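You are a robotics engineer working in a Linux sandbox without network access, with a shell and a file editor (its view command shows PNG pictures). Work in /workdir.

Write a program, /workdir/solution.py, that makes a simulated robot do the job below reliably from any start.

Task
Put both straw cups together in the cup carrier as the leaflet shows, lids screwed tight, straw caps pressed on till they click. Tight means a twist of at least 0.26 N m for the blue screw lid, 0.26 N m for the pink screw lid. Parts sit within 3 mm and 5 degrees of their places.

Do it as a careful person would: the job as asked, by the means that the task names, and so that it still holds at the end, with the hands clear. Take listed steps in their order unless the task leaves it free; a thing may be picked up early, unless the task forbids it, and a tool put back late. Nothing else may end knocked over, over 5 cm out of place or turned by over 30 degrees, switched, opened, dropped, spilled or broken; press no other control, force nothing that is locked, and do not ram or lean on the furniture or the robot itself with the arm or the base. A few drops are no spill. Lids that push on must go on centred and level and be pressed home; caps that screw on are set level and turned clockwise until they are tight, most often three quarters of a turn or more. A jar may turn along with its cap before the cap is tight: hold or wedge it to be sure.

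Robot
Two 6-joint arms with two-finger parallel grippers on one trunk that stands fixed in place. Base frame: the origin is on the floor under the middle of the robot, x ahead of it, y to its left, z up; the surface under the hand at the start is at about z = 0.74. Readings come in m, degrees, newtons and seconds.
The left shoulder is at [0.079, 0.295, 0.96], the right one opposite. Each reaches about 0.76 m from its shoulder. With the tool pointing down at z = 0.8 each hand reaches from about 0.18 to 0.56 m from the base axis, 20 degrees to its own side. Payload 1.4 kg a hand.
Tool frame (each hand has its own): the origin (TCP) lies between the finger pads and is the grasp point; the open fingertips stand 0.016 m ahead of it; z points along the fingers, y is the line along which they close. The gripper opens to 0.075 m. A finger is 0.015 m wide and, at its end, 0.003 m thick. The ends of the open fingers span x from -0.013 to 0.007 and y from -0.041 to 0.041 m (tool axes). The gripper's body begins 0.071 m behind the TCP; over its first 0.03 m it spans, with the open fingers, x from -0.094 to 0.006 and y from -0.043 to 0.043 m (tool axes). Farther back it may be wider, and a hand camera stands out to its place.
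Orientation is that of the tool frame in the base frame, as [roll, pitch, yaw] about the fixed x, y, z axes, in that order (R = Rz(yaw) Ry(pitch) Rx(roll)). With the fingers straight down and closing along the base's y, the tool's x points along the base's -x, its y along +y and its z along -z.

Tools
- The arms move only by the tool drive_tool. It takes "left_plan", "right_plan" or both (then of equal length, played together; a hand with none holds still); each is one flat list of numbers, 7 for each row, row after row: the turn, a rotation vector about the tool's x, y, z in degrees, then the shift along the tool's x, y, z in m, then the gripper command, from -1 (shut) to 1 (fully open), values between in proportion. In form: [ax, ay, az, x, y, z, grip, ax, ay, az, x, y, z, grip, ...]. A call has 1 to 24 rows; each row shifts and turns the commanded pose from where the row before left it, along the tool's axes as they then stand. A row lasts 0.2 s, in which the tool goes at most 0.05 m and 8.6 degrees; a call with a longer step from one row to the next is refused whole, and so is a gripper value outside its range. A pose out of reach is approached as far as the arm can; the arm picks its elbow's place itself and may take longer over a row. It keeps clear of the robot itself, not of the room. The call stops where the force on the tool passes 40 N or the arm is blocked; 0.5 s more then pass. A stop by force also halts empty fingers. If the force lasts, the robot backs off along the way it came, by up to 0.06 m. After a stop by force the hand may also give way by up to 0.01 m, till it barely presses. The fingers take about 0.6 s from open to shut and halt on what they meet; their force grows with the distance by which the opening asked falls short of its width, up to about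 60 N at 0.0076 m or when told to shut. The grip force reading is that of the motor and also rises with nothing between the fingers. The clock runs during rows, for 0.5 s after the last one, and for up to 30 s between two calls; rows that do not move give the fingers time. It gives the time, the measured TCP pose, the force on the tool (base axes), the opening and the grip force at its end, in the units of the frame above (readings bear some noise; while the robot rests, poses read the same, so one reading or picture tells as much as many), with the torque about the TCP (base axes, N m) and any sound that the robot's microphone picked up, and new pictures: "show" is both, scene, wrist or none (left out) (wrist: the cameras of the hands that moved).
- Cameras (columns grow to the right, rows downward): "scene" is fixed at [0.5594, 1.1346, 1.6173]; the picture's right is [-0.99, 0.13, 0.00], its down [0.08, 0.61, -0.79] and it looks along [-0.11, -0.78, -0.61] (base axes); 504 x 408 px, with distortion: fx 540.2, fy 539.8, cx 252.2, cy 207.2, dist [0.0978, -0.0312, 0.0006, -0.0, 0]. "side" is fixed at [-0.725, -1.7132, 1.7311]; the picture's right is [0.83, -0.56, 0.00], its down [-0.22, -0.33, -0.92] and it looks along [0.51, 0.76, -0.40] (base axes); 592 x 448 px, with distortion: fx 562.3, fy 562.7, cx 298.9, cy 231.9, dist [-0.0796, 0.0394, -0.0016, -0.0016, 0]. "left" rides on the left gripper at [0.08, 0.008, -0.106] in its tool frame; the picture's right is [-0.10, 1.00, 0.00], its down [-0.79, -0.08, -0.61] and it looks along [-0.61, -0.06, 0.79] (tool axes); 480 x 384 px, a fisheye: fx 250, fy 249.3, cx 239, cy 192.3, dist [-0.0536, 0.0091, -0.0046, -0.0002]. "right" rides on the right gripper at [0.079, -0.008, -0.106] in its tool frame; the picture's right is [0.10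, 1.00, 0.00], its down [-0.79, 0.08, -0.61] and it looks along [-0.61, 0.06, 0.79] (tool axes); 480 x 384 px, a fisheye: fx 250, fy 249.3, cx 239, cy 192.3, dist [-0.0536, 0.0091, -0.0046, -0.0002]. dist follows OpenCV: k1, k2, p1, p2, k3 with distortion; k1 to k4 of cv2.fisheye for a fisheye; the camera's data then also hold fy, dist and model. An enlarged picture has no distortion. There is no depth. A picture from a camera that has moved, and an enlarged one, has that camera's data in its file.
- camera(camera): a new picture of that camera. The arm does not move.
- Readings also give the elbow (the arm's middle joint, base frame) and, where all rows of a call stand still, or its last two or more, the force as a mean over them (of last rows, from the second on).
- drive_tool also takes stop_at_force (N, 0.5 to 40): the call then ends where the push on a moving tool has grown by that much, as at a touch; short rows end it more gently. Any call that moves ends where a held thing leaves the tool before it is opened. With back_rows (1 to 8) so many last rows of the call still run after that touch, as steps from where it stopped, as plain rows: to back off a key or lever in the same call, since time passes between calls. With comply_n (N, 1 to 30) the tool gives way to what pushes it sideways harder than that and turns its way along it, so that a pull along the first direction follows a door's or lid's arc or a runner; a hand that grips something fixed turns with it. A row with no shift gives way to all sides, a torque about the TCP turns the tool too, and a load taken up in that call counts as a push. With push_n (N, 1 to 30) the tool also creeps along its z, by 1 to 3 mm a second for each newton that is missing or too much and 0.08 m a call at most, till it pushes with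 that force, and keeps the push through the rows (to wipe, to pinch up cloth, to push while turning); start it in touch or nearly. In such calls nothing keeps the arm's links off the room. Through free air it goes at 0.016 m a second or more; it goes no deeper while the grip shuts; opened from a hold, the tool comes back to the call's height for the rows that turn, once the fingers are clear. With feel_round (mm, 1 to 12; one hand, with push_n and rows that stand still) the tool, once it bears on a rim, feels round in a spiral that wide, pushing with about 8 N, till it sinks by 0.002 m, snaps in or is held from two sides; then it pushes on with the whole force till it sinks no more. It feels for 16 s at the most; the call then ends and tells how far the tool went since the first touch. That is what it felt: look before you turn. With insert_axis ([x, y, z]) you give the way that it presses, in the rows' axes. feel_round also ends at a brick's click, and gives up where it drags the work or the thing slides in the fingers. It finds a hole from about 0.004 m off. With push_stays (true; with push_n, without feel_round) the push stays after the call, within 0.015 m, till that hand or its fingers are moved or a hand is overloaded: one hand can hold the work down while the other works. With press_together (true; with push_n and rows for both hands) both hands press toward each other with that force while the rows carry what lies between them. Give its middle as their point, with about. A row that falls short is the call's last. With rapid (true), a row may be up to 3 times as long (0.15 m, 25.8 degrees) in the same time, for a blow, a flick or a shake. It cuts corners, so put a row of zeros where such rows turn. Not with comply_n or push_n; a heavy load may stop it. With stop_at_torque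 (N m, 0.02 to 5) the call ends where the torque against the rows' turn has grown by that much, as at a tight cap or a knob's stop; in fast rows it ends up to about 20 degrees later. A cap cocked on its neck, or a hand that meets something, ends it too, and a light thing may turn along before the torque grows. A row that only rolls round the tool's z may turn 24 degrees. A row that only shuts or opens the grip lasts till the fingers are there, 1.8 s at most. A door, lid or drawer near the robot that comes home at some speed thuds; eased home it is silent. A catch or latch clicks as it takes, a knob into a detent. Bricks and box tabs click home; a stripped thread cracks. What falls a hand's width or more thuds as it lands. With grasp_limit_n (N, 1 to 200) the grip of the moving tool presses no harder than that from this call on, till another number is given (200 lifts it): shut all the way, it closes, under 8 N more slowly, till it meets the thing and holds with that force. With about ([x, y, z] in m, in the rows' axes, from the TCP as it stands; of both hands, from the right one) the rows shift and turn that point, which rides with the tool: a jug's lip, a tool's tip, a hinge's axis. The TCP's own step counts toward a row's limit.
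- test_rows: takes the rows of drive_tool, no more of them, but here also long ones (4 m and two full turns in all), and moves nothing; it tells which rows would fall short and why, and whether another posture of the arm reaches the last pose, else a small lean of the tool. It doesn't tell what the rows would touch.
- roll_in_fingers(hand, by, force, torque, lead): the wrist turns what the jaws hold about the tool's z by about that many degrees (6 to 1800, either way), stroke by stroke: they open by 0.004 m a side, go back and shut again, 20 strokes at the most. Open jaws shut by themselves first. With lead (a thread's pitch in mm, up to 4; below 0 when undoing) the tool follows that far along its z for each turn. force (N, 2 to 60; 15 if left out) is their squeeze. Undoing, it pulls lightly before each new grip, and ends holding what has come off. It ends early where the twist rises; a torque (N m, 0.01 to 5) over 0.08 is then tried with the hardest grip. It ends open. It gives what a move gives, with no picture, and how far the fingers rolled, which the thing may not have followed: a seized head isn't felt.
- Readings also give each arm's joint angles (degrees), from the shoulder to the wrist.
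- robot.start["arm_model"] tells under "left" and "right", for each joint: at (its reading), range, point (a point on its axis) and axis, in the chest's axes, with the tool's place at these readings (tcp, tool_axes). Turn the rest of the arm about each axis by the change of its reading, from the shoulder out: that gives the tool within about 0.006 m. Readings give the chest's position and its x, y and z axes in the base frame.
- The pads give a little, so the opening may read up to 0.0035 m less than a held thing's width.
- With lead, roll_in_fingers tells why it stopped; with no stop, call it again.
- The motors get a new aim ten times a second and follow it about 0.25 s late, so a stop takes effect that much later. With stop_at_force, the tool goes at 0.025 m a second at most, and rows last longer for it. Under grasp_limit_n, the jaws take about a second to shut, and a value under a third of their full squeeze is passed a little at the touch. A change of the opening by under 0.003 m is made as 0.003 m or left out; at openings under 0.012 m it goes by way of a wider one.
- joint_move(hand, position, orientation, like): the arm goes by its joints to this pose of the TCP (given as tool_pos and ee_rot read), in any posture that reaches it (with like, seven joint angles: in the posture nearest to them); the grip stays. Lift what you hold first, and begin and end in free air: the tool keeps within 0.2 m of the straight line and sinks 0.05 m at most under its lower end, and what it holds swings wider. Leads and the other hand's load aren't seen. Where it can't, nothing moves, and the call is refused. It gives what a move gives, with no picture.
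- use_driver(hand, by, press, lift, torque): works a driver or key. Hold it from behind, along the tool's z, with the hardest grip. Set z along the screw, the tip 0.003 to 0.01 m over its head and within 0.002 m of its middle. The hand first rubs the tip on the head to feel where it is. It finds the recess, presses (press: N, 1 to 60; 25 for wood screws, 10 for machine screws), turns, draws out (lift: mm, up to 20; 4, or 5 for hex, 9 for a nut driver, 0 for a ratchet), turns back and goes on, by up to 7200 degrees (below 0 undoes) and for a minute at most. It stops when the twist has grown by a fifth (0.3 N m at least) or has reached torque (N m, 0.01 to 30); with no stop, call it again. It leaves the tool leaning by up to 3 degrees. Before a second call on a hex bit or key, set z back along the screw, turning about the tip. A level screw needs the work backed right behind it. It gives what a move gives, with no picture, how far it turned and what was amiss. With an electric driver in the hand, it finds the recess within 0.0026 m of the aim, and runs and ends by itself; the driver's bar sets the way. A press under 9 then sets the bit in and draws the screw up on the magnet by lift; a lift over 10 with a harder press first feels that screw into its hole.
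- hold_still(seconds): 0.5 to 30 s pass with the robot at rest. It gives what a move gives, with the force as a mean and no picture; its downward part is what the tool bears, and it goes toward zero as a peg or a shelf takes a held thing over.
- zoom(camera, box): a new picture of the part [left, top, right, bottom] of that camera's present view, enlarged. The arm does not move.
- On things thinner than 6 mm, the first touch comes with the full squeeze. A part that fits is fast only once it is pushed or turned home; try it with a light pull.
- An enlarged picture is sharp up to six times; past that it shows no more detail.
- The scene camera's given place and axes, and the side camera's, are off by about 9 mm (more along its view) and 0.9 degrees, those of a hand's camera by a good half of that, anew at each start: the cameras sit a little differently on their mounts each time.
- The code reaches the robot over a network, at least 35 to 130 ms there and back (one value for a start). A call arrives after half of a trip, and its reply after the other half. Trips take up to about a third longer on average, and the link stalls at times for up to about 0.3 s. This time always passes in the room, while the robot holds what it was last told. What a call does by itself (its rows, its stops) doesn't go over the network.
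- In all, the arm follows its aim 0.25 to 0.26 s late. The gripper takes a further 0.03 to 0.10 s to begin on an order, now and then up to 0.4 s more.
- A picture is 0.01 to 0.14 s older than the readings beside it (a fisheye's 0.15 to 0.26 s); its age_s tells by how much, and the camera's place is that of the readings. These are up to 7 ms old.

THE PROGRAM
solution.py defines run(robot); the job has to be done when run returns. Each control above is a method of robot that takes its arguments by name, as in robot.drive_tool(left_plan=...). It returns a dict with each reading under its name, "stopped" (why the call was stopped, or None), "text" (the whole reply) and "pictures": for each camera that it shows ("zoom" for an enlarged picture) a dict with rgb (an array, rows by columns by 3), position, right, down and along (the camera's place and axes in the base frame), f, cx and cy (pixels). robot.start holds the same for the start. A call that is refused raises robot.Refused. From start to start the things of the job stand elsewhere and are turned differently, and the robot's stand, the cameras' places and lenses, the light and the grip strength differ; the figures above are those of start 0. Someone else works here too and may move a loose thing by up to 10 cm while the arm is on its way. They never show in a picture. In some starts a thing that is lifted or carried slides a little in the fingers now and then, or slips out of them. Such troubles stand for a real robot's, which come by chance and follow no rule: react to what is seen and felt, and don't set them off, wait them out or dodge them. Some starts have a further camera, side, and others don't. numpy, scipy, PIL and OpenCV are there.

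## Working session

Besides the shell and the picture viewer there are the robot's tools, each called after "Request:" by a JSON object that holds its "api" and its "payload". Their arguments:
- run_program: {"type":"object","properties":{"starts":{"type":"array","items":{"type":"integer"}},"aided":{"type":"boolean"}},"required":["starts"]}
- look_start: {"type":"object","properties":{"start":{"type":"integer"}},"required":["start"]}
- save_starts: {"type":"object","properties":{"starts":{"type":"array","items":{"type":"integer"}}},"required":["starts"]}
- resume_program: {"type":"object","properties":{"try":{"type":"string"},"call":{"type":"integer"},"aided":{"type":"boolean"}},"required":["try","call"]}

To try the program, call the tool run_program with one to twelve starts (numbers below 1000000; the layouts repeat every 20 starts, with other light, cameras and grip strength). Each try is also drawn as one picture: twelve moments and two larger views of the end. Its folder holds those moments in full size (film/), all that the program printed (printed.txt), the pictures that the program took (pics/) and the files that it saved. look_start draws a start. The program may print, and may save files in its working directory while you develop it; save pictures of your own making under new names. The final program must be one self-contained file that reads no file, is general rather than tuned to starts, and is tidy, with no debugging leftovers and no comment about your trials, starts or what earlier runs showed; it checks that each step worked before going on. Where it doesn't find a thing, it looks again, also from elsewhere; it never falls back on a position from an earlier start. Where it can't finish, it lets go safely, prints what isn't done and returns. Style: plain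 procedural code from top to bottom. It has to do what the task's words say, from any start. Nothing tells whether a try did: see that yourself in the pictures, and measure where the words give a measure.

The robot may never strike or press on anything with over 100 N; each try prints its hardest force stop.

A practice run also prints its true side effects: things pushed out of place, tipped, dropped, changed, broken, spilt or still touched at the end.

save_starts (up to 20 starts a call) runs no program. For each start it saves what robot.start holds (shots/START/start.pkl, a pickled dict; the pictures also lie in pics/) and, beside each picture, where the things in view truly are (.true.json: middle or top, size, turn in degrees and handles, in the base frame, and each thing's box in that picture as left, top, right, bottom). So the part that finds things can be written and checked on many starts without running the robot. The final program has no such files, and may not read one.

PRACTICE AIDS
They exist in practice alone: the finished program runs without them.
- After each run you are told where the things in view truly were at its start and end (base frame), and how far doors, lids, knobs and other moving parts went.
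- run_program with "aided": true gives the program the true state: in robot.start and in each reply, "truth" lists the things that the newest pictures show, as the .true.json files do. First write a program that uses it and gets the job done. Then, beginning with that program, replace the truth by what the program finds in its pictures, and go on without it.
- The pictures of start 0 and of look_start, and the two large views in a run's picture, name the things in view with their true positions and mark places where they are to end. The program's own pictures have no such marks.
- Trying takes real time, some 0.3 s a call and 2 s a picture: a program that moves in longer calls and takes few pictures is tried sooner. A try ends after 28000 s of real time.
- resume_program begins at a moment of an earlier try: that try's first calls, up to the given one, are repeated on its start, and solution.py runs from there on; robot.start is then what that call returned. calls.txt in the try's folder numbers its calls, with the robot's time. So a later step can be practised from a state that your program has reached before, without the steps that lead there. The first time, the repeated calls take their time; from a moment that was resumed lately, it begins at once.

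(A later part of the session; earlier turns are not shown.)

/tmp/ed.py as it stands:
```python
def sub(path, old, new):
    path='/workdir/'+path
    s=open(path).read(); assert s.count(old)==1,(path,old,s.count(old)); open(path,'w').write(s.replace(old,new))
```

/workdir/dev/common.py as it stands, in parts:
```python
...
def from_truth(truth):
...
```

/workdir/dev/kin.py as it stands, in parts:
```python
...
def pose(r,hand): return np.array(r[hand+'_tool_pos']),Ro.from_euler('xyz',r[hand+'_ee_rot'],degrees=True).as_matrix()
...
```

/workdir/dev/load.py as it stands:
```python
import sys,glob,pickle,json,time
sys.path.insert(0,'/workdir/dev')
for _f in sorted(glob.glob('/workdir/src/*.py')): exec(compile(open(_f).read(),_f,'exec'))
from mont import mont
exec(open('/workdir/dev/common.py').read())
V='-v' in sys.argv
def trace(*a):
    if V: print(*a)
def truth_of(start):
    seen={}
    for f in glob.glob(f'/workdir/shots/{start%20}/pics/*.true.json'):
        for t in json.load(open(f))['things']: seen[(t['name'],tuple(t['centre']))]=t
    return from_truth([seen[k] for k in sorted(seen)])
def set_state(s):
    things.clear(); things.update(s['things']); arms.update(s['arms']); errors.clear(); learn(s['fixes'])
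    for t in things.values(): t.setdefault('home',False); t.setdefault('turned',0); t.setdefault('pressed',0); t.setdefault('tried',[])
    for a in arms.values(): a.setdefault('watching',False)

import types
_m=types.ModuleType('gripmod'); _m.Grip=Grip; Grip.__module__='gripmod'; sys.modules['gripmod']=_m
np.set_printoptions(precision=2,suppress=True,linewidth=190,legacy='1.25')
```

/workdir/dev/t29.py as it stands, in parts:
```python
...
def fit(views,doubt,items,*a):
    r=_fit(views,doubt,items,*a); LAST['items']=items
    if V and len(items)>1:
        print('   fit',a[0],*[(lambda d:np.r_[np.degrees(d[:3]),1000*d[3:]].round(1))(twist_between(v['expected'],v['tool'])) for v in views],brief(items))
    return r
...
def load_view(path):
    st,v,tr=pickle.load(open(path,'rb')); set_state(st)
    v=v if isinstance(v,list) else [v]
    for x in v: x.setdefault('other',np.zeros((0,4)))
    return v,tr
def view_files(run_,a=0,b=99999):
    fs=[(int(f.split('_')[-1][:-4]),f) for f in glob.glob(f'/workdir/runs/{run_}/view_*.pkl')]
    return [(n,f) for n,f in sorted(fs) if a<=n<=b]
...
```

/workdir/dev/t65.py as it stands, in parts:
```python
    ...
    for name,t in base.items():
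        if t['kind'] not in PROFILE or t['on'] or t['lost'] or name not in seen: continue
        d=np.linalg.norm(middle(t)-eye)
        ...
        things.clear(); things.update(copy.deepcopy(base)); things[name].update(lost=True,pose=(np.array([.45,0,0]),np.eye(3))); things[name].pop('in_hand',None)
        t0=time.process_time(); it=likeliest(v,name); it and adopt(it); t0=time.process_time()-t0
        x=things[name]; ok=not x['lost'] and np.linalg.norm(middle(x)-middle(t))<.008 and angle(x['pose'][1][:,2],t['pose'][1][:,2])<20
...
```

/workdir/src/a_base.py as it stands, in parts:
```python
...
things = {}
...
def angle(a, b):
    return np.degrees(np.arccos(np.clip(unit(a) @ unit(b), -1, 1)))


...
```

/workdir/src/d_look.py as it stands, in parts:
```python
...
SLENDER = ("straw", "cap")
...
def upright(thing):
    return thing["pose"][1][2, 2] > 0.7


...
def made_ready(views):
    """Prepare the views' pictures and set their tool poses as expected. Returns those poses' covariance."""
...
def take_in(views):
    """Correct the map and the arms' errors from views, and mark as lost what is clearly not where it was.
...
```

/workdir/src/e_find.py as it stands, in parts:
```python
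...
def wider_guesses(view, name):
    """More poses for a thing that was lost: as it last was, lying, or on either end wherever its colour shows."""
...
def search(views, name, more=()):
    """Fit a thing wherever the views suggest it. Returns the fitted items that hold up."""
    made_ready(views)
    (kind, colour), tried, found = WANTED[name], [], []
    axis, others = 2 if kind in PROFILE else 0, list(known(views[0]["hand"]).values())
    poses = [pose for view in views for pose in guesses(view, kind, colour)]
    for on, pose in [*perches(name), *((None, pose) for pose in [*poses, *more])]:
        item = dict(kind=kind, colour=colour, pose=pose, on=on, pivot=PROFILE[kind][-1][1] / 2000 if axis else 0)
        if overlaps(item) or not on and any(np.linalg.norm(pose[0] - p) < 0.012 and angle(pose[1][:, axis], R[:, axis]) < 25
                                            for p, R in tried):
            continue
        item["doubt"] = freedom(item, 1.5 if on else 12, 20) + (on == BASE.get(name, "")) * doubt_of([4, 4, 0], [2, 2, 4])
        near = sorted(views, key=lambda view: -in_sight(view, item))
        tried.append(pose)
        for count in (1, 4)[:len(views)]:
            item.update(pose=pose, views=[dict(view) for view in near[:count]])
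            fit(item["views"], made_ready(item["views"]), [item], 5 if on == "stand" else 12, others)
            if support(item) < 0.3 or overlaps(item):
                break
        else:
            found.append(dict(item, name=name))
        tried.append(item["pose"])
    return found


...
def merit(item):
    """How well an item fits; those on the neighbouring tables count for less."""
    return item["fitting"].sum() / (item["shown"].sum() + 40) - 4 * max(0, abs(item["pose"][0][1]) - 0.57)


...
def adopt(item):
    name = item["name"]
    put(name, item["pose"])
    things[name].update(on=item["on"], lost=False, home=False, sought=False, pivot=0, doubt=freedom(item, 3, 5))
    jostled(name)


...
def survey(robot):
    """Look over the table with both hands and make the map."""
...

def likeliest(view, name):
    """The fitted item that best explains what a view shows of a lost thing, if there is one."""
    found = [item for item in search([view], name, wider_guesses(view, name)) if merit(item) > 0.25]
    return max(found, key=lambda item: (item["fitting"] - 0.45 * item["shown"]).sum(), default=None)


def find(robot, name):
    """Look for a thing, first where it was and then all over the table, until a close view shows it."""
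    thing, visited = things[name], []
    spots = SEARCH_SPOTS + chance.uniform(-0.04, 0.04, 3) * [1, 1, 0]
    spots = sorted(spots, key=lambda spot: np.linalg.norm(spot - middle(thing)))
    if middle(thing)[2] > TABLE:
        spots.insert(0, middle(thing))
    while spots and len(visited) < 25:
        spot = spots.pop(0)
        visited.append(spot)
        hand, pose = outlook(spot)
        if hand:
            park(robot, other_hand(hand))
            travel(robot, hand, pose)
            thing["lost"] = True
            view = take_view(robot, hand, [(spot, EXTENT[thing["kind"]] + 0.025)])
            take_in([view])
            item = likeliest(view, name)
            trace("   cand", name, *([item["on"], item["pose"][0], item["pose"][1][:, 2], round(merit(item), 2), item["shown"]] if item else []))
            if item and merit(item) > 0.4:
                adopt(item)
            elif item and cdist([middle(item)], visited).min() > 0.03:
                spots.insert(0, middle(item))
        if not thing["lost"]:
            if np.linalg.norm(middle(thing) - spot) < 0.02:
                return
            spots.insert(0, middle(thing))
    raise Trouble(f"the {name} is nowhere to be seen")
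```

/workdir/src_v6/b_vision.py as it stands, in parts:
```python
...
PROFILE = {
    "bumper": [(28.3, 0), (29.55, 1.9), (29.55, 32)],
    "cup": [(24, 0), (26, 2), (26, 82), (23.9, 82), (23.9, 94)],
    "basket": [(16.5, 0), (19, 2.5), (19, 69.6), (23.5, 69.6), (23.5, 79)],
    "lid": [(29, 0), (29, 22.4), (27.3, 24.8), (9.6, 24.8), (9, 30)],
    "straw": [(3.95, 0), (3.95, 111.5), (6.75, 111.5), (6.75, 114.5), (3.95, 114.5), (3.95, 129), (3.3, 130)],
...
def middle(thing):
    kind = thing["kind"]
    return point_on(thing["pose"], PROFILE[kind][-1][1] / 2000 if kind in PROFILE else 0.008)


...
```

```bash
cd /workdir; export OMP_NUM_THREADS=1 OPENBLAS_NUM_THREADS=1; python3 - <<'P'
exec(open('/tmp/ed.py').read())
sub('src/e_find.py','np.linalg.norm(pose[0] - p) < 0.012 and','np.linalg.norm(pose[0] - p) < 0.008 and')
sub('src/e_find.py','''            fit(item["views"], made_ready(item["views"]), [item], 5 if on == "stand" else 12, others)
''','''            widest = 5 if on == "stand" else 16 if np.linalg.norm(middle(item) - near[0]["tool"][0]) < 0.17 else 12
            fit(item["views"], made_ready(item["views"]), [item], widest, others)
''')
sub('src/e_find.py','''def likeliest(view, name):
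    """The fitted item that best explains what a view shows of a lost thing, if there is one."""
    found = [item for item in search([view], name, wider_guesses(view, name)) if merit(item) > 0.25]
    return max(found, key=lambda item: (item["fitting"] - 0.45 * item["shown"]).sum(), default=None)
''','''def likeliest(view, name):
    """The fitted item that best explains what a view shows of a lost thing. All but caps are likelier to stand."""
    def weight(item):
        usual = item["on"] or (abs(item["pose"][1][2, 2]) < 0.7 if item["kind"] in SLENDER else upright(item))
        return (item["fitting"] - 0.45 * item["shown"]).sum() - (0 if usual else 0.12 * item["shown"].sum())

    return max((item for item in search([view], name, wider_guesses(view, name)) if merit(item) > 0.25), key=weight, default=None)
''')
sub('src/e_find.py','if item and merit(item) > 0.4:\n                adopt','if item and merit(item) > (0.5 if thing["kind"] == "basket" else 0.4):\n                adopt')
sub('dev/t65.py',"it and adopt(it);","it and merit(it)>(.5 if t['kind']=='basket' else .4) and adopt(it);")
sub('dev/t65.py',"if t['kind'] not in PROFILE or","if t['kind'] not in PROFILE or t['kind']=='cap' or")
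P
head -30 dev/t19.py; time (python3 dev/t65.py 1 025_start54 024_start51 026_start57 -l > /tmp/a.txt & python3 dev/t65.py 2 025_start65 024_start52 026_start46 023_start63 -l > /tmp/b.txt; wait); cat /tmp/a.txt /tmp/b.txt | cut -c1-220
```

```text
exec(open('/workdir/dev/load.py').read())
RAND='-r' in sys.argv; rng=np.random.default_rng(); COST=[0]
def trace(*a): COST[0]=a[2]
for s in [int(a) for a in sys.argv[1:] if a.isdigit()]:
    r=pickle.load(open(f'/workdir/shots/{s}/start.pkl','rb')); init_arms(r)
    d=pickle.load(open(glob.glob(f'/workdir/runs/01[567]_start{s+20}/survey.pkl')[0],'rb')); things.update(from_truth(sorted(d['truth'],key=lambda t:-t['centre'][1])))
    for k,v in truth_of(s).items(): things.setdefault(k,v)
    for h in HANDS: arms[h]['q']=PARKED[h]
    out=[];t0=time.time()
    for kind in PROFILE:
        for i,c in enumerate(COLOURS):
            name=f'{c} {kind}'; txt=''
            if kind=='cap' and RAND: things[name]['pose']=resting('cap',middle(things[name]),rng.uniform(0,360),90)
            if kind=='cap' and not outlook(middle(things[name]))[0]: txt+='NOLOOK'
            for hop in range(3 if kind=='cap' or not RAND else 0):
                try: g,spin,relay=plan_move(name)
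                except Trouble as e: txt+='NONE'; break
                txt+=f"{g.hand[0]}{g.tilt}{f's{g.skew}'*(g.skew>0)}/{COST[0]:.0f}"
                if not relay: break
                txt+='>'; things[name]['pose']=relay
            things[name].update(pose=seat_of(name),on=BASE[name])
            if txt: out.append(txt)
    print(s,' '.join(out),f'{time.time()-t0:.0f}s',flush=True)
bumper 7 ok 1.0 wrong 0.0 time 2.79
basket 19 ok 1.0 wrong 0.0 time 3.34
lid 18 ok 1.0 wrong 0.0 time 1.76
cup 10 ok 1.0 wrong 0.0 time 3.47
bumper 8 ok 1.0 wrong 0.0 time 2.52
cup 6 ok 1.0 wrong 0.0 time 3.01
lid 26 ok 1.0 wrong 0.0 time 2.21
basket 24 ok 1.0 wrong 0.0 time 3.26
real	3m57.978s
user	7m38.275s
sys	0m1.119s
```

```bash
cd /workdir; grep -l "survey.pkl" dev/*.py; cat dev/t39.py | head -40; cat dev/common.py
```

```text
dev/e12.py
dev/mock.py
dev/t19.py
dev/t25.py
dev/t26.py
dev/t27.py
dev/t30.py
dev/t39.py
dev/t40.py
dev/t46.py
dev/t47.py
dev/t53.py
dev/t54.py
dev/t55.py
exec(open('/workdir/dev/load.py').read())
def trace(*a): print('   ',a[1] and (round(a[1][1]*1000),a[1][2:]))
def build(upto):
    for kind in PROFILE:
        for c in COLOURS:
            name=f'{c} {kind}'
            things[name].update(pose=seat_of(name),on=BASE[name])
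            if name==upto: return
for s in [int(a) for a in sys.argv[1:] if a[0]!='-']:
    for c in COLOURS:
        r=pickle.load(open(f'/workdir/shots/{s}/start.pkl','rb')); init_arms(r); things.clear()
        d=pickle.load(open(glob.glob(f'/workdir/runs/01[567]_start{s+20}/survey.pkl')[0],'rb'))
        things.update(from_truth(sorted(d['truth'],key=lambda t:-t['centre'][1])))
        for k,v in truth_of(s).items(): things.setdefault(k,v)
        build(f'{c} lid'); t0=time.time(); name=f'{c} lid'
        g=plan_stroke(name); t1=time.time()
        print(s,c,things[name]['pose'][0][:2],g[0].hand,g[0].tilt,g[1]-g[2],f'{t1-t0:.1f}s',end='')
        try: plan_tightening(name)
        except Trouble as e: print(e)
    print(f'{time.time()-t1:.1f}s')
np.set_printoptions(precision=2,suppress=True,linewidth=170,legacy='1.25')
def init_arms(r):
    errors.clear();things.clear()
    for h in HANDS:
        q=joints_read(r,h)
        arms[h]=dict(q=q,aim=q+SAG,lag=np.zeros(6),travel=np.zeros(6),mount=nominal_mount(h),balance=np.ones(3,np.float32),gap=.075,grip=1.,watching=False)
def from_truth(truth):
    out={}
    for t in truth:
        n=t['name']; kind=n.split()[-1]; c=np.array(t['centre'])
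        if kind not in (*PROFILE,'carrier','stand','leaflet'): continue
        col=n.split()[0] if n[:4] in COLOURS else 'wood' if kind=='stand' else 'white'
        R=about('z',t['yaw']); p=np.array([c[0],c[1],t['foot_top_z'][0]])
        if kind=='cap' and t['tilt']>45: R=R@about('y',-90); p=c-R[:,2]*.012
        if kind=='leaflet': p=p+R@[0,-.0965,0]; R=R@about('x',60)
        if kind=='stand': R=R
        name=f'{col} {kind}' if col in COLOURS else kind
        if kind=='basket': name='pink basket' if 'blue basket' in out else 'blue basket'
        out[name]=dict(kind=kind,colour=col,pose=(p,R),on='stand' if kind=='straw' else None,held=None,lost=False,home=False,turned=0,pressed=0,tried=[])
        out[name]['doubt']=freedom(out[name],.5,.5)
    if 'stand' not in out:
        for t in out.values(): t['on']=None
    return out
def draw(pic,camera,items,sc=2):
    im=cv2.resize(pic['rgb'][:,:,::-1],None,fx=sc,fy=sc,interpolation=cv2.INTER_CUBIC)
    for o in items:
        W=edges_of(o,camera[0])[0]; ok=~hidden(W,camera[0],items)&((W-camera[0])@camera[1][:,2]>.02)
        for u in pixels(pic,camera,W[ok]):
            if 0<=u[0]<pic['rgb'].shape[1]-1 and 0<=u[1]<pic['rgb'].shape[0]-1 and ('free' not in pic or pic['free'][int(u[1]+.5),int(u[0]+.5)]): cv2.circle(im,tuple(np.round(((u+.5)*sc-.5)*16).astype(int)),14,(0,255,255) if o.get('held') else (0,255,0),-1,cv2.LINE_AA,4)
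    return im
```

```bash
cd /workdir; for f in t25 t26 t27; do echo "## $f"; cat dev/$f.py | cut -c1-220; done; cat dev/e12.py
```

```text
## t25
exec(open('/workdir/dev/load.py').read())
d=pickle.load(open(sys.argv[1]+'/survey.pkl','rb'))
ims=[v['raw'][0]['rgb'][::-1,::-1,::-1].copy() for v in d['views'][2:]]
order=[2,4,5,3,0,6,7,1]
cv2.imwrite('v/s.jpg',np.vstack([np.hstack([cv2.resize(ims[i],(400,320),interpolation=cv2.INTER_AREA) for i in order[k:k+4]]) for k in (0,4)]))
## t26
exec(open('/workdir/dev/load.py').read())
ims=[]
for s in range(20,40):
    d=pickle.load(open(glob.glob(f'runs/01[567]_start{s}/survey.pkl')[0],'rb'))
    v=d['views'][7]; im=v['raw'][0]['rgb'][::-1,::-1,::-1][140:].copy()
    im=cv2.resize(im,(400,203),interpolation=cv2.INTER_AREA); cv2.putText(im,str(s),(3,14),0,.5,(0,255,255),1); ims.append(im)
cv2.imwrite('v/s.jpg',np.vstack([np.hstack(ims[k:k+4]) for k in range(0,20,4)]))
## t27
exec(open('/workdir/dev/load.py').read())
class Fake:
    pass
def load_survey(s):
    d=pickle.load(open(glob.glob(f'/workdir/runs/01[567]_start{s}/survey.pkl')[0],'rb'))
    errors.clear(); things.clear(); arms.update(d['arms'])
    for v in d['views']: v.setdefault('other',np.zeros((0,4))); v.pop('pictures',None)
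    global move_freely,take_view,view_of
    it=iter(d['views']); move_freely=lambda *a,**k:None; take_view=view_of=lambda *a:next(it)
    r=Fake(); r.start=d['start']; survey(r)
    return d['views'],from_truth(sorted(d['truth'],key=lambda t:-t['centre'][1]))
def report(T):
    if things['blue basket']['pose'][0][1]<things['pink basket']['pose'][0][1]: things['blue basket'],things['pink basket']=things['pink basket'],things['blue basket']
    ks=[k for k in known() if k in T and k!='leaflet']; A=np.array([middle(things[k])[:2] for k in ks]); B=np.array([middle(T[k])[:2] for k in ks])
    w=np.ones(len(A))
    for _ in range(4):
        a,b=np.average(A,0,w),np.average(B,0,w); H=((A-a)*w[:,None]).T@(B-b); th=np.arctan2(H[0,1]-H[1,0],H[0,0]+H[1,1]); R=about('z',np.degrees(th))[:2,:2]
        e=np.linalg.norm((A-a)@R.T+b-B,axis=1)*1000; w=1/(1+(e/3)**2)
    out=f"off {1000*(b-a)} {np.degrees(th):.1f} med {np.median(e):.1f} "+' '.join(f'{k}:{x:.0f}' for k,x in zip(ks,e) if x>2.5)
    out+=' caps '+' '.join(f"{angle(things[k]['pose'][1][:,2],T[k]['pose'][1][:,2]):.0f}" for k in ks if 'cap' in k)
    return out+(f" MISSING {[k for k in WANTED if lost(k)]}" if len(known())<len(WANTED) else '')
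if __name__=='__main__':
  for s in [int(a) for a in sys.argv[1:] if a.isdigit()]:
    t0=time.process_time(); views,T=load_survey(s)
    print(s,f'{time.process_time()-t0:.1f}s',report(T),flush=True)
SURVEY = [(0.34, 0.39, 0.975, 0, 0), (0.48, 0.37, 0.99, 15, 0), (0.47, 0.14, 0.99, 15, 0), (0.35, 0.13, 0.98, 0, 0), (0.36, 0.17, 0.95, 10, -75)]
def survey_pose(hand, x, y, z, tip, turn):
    return np.array([x, y * SIDE[hand], z]), about("z", turn * SIDE[hand]) @ about("y", -tip) @ FINGERS_DOWN
@guarded
def run(robot):
    init_arms(robot.start); views=[]; seen={}
    def keep(tr):
        for t in tr: seen[(t['name'],tuple(np.round(t['centre'],2)))]=t
    keep(robot.start['truth'])
    for h in HANDS:
        views.append(dict(hand=h,posture=posture(h,arms[h]['q']),read=tool_at(h,arms[h]['q']),gap=.075,raw=[robot.start['pictures'][h]]))
    for stop in SURVEY:
        move_freely(robot,{h:dense([arms[h]['q'],joints_for(h,survey_pose(h,*stop))]) for h in HANDS},still=2)
        for h in HANDS:
            views.append(take_view(robot,h)); keep(DEV['truth'])
    pickle.dump(dict(views=views,arms=arms,truth=list(seen.values()),start={k:v for k,v in robot.start.items()}),open('survey.pkl','wb'))
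```

```bash
cd /workdir; export OMP_NUM_THREADS=1 OPENBLAS_NUM_THREADS=1; time (python3 dev/t27.py $(seq 20 29) > /tmp/a.txt & python3 dev/t27.py $(seq 30 39) > /tmp/b.txt; wait); cat /tmp/a.txt /tmp/b.txt | cut -c1-200
```

```text
30 23.2s off [5.21 0.64] -0.2 med 0.5  caps 1 1
31 24.4s off [-7.54  7.9 ] 1.3 med 0.5 blue cap:3 caps 179 0
32 28.9s off [-1.29 -1.77] 0.4 med 0.5  caps 1 1
33 25.8s off [ 1.43 -3.12] -0.6 med 0.7 pink cap:3 caps 1 172
34 29.4s off [4.07 2.75] 0.7 med 0.5  caps 179 165
35 22.3s off [ 2.71 -3.01] -0.5 med 0.6 blue cap:4 caps 179 3
36 30.3s off [7.52 1.08] 0.3 med 0.4  caps 1 1
37 28.5s off [1.08 9.52] 0.8 med 0.6 blue cap:3 caps 179 1
38 28.8s off [-0.57  3.52] 0.7 med 0.6  caps 0 1
39 28.7s off [-9.77  7.28] 0.5 med 0.4  caps 1 2Traceback (most recent call last):
  File "/workdir/dev/t27.py", line 24, in <module>
    t0=time.process_time(); views,T=load_survey(s)
                                    ~~~~~~~~~~~^^^
  File "/workdir/dev/t27.py", line 10, in load_survey
    r=Fake(); r.start=d['start']; survey(r)
                                  ~~~~~~^^^
  File "/workdir/src/e_find.py", line 226, in survey
    views += [take_view(robot, hand) for hand in HANDS]
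              ~~~~~~~~~^^^^^^^^^^^^^
  File "/workdir/dev/t27.py", line 9, in <lambda>
    it=iter(d['views']); move_freely=lambda *a,**k:None; take_view=view_of=lambda *a:next(it)
                                                                                     ~~~~^^^^
StopIteration

real	4m31.222s
user	4m29.954s
sys	0m1.149s
```

```bash
cd /workdir; export OMP_NUM_THREADS=1 OPENBLAS_NUM_THREADS=1; python3 - <<'P'
import pickle,glob
for s in range(20,30):
    f=glob.glob(f'/workdir/runs/01[567]_start{s}/survey.pkl'); print(s,f and (f[0][14:17],len(pickle.load(open(f[0],'rb'))['views'])),end='; ')
P
cat > dev/t68.py <<'P'
exec(open('/workdir/dev/t29.py').read())
for run_ in [a for a in sys.argv[1:] if a[0]!='-']:
  for n,f in view_files(run_):
    st,v,tr=pickle.load(open(f,'rb')); L=[k for k,t in st['things'].items() if t['lost'] and k!='leaflet']
    if not L or n>135 and '46' in run_: continue
    vs,tr=load_view(f); take_in(vs); T=from_truth(tr)
    for name in L:
        if '-w' in sys.argv: things[name]['pose']=(np.array([.45,0,0]),np.eye(3))
        F=search(vs,name,wider_guesses(vs[0],name)); it=likeliest(vs[0],name)
        riv=[i for i in F if it and angle(i['pose'][1][:,2],it['pose'][1][:,2])>40]
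        r=max(riv,key=lambda i:(i['fitting']-.45*i['shown']).sum(),default=None)
        print(run_[-2:],n,name,it and (it['on'],f"{it['fitting'][0]}/{it['shown'][0]}",round(merit(it),2)),it and name in T and ((1000*(middle(it)-middle(T[name]))).round(),round(angle(it['pose'][1][:,2],T[name]['pose'][1][:,2]))),'rival',r and f"{r['fitting'][0]}/{r['shown'][0]}",flush=True)
P
time (python3 dev/t27.py $(seq 21 29) > /tmp/a.txt 2>&1 & python3 dev/t68.py -w 021_start42 022_start53 023_start63 024_start51 024_start52 025_start54 025_start65 026_start57 026_start46 > /tmp/b.txt; wait); cat /tmp/a.txt /tmp/b.txt | cut -c1-200
```

```text
20 ('015', 10); 21 ('015', 10); 22 ('016', 12); 23 ('016', 12); 24 ('016', 12); 25 ('016', 12); 26 ('016', 12); 27 ('016', 12); 28 ('016', 12); 29 ('016', 12); Traceback (most recent call last):
  File "/workdir/dev/t27.py", line 24, in <module>
    t0=time.process_time(); views,T=load_survey(s)
                                    ~~~~~~~~~~~^^^
  File "/workdir/dev/t27.py", line 10, in load_survey
    r=Fake(); r.start=d['start']; survey(r)
                                  ~~~~~~^^^
  File "/workdir/src/e_find.py", line 226, in survey
    views += [take_view(robot, hand) for hand in HANDS]
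              ~~~~~~~~~^^^^^^^^^^^^^
  File "/workdir/dev/t27.py", line 9, in <lambda>
    it=iter(d['views']); move_freely=lambda *a,**k:None; take_view=view_of=lambda *a:next(it)
                                                                                     ~~~~^^^^
StopIteration
42 497 blue cap (None, '115/126', 0.69) (array([-10.,   8.,  -0.]), 1) rival 70/75
42 517 blue cap (None, '100/120', 0.62) (array([-7.,  4., -0.]), 91) rival 57/82
42 580 pink cap (None, '51/58', 0.52) (array([-0.,  7.,  0.]), 0) rival 49/84
53 582 blue cap (None, '109/128', 0.65) (array([-1.,  6.,  0.]), 1) rival 65/76
53 603 blue cap (None, '100/118', 0.63) (array([-3.,  3.,  0.]), 1) rival 56/84
53 682 pink cap (None, '55/84', 0.44) (array([ 4.,  2., -0.]), 2) rival 30/62
63 38 blue basket (None, '23/38', 0.29) (array([178., -91.,   0.]), 0) rival 32/53
63 43 blue basket (None, '120/209', 0.48) (array([82., -9., -0.]), 0) rival 64/110
63 47 blue basket (None, '252/289', 0.77) (array([ 6., -1.,  0.]), 0) rival 81/154
63 50 blue basket (None, '267/318', 0.75) (array([ 6., -0.,  0.]), 0) rival 17/40
63 353 pink cap None None rival None
63 359 pink cap None None rival None
63 363 pink cap (None, '17/20', 0.28) (array([ 55., 409.,   3.]), 90) rival 13/20
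63 367 pink cap None None rival None
63 370 pink cap None None rival None
63 375 pink cap (None, '23/24', 0.36) (array([ 53., 410.,   3.]), 90) rival 23/26
63 379 pink cap (None, '94/118', 0.59) (array([ 8.,  0., -0.]), 0) rival 55/83
63 596 blue cap (None, '64/78', 0.54) (array([ 8.,  0., -0.]), 0) rival 52/84
63 620 blue cap (None, '117/120', 0.73) (array([ 8., -0.,  0.]), 0) rival 58/80
63 721 pink cap (None, '76/118', 0.48) (array([ 8., -1.,  0.]), 3) rival 48/83
51 585 blue cap (None, '107/126', 0.64) (array([10., -7., -0.]), 2) rival 63/76
51 608 blue cap (None, '103/120', 0.64) (array([11., -5., -0.]), 0) rival 64/81
51 714 pink cap (None, '66/79', 0.55) (array([ 8., -5., -0.]), 0) rival 44/76
52 563 blue cap (None, '70/78', 0.59) (array([ 3., -3., -0.]), 2) rival 75/120
52 645 pink cap (None, '64/84', 0.52) (array([-4., -9., -0.]), 2) rival 43/84
52 668 pink cap (None, '60/84', 0.48) (array([ 2., -4., -0.]), 179) rival 75/118
54 127 pink basket (None, '41/54', 0.44) (array([  9., 317.,   0.]), 180) rival 21/29
54 127 pink cap None None rival None
54 130 pink basket (None, '38/58', 0.39) (array([  8., 318.,  -0.]), 180) rival 39/72
54 130 pink cap None None rival None
54 135 pink basket (None, '51/72', 0.46) (array([ -2., 347.,   0.]), 0) rival 56/96
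54 135 pink cap (None, '22/43', 0.27) (array([ 86., 288.,   3.]), 90) rival 3/6
54 139 pink basket (None, '284/318', 0.79) (array([-5., -4.,  0.]), 0) rival 89/171
54 139 pink cap (None, '83/120', 0.52) (array([-6., -5.,  0.]), 0) rival 56/82
54 142 pink cap (None, '94/120', 0.59) (array([-6., -6., -0.]), 2) rival 49/82
54 214 pink basket (None, '222/255', 0.75) (array([-3., -4.,  0.]), 0) rival 25/67
54 217 pink basket (None, '273/310', 0.78) (array([-4., -4.,  0.]), 0) rival 72/145
54 321 blue lid ('blue cup', '169/207', 0.68) (array([-1., -5.,  2.]), 1) rival 32/34
54 360 pink lid (None, '111/151', 0.58) (array([-1., -6.,  0.]), 0) rival 102/124
54 363 pink lid (None, '171/221', 0.66) (array([-3., -6.,  0.]), 0) rival 119/148
54 582 blue cap (None, '99/130', 0.58) (array([ 2., -4.,  0.]), 0) rival 70/76
54 609 blue cap (None, '77/84', 0.62) (array([ 3., -1., -0.]), 2) rival 64/84
54 697 pink cap (None, '90/120', 0.56) (array([-2., -7.,  0.]), 1) rival 54/82
65 51 pink cup None None rival None
65 57 pink cup (None, '28/29', 0.41) (array([30., 17.,  0.]), 0) rival 25/28
65 60 pink cup (None, '128/150', 0.67) (array([-8., -6., -0.]), 0) rival 58/79
65 64 pink cup (None, '161/204', 0.66) (array([-8., -6., -0.]), 0) rival 53/98
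65 67 pink cup (None, '161/197', 0.68) (array([-8., -6., -0.]), 0) rival 56/96
65 70 pink cup (None, '155/197', 0.65) (array([-8., -6., -0.]), 0) rival 50/116
65 75 pink cup (None, '138/162', 0.68) (array([-8., -6., -0.]), 0) rival 64/91
65 78 pink cup (None, '303/374', 0.73) (array([-8., -6., -0.]), 0) rival 43/61
65 81 pink cup (None, '390/438', 0.82) (array([-9., -6.,  0.]), 0) rival 145/326
65 554 blue cap (None, '72/77', 0.62) (array([ -1., -11.,  -0.]), 1) rival 66/77
65 578 blue cap (None, '73/80', 0.61) (array([ 4., -5., -0.]), 88) rival 60/84
65 662 blue cap None None rival None
65 665 blue cap (None, '47/63', 0.46) (array([  3., -11.,  -0.]), 175) rival 33/34
65 668 blue cap (None, '70/76', 0.6) (array([ 1., -9., -0.]), 0) rival 78/128
65 798 pink cap (None, '57/74', 0.5) (array([ -7., -13.,  -0.]), 1) rival 37/74
57 55 pink bumper (None, '170/213', 0.67) (array([-8., -7.,  0.]), 0) rival 103/129
57 58 pink bumper (None, '223/294', 0.67) (array([-9., -8., -0.]), 0) rival 141/176
57 528 blue cap (None, '96/122', 0.59) (array([ 5., -8., -0.]), 2) rival 57/80
57 552 blue cap (None, '97/120', 0.61) (array([ 3., -8., -0.]), 1) rival 57/81
57 637 pink cap (None, '66/83', 0.54) (array([ 0., -8., -0.]), 1) rival 61/118
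46 128 pink cup (None, '394/438', 0.82) (array([10.,  9.,  0.]), 0) rival 151/330
46 131 pink cup (None, '376/439', 0.78) (array([10., 10.,  0.]), 0) rival 24/74
46 134 pink cup (None, '389/441', 0.81) (array([11.,  9., -0.]), 0) rival 151/318
real	4m4.895s
user	4m2.413s
sys	0m0.960s
```

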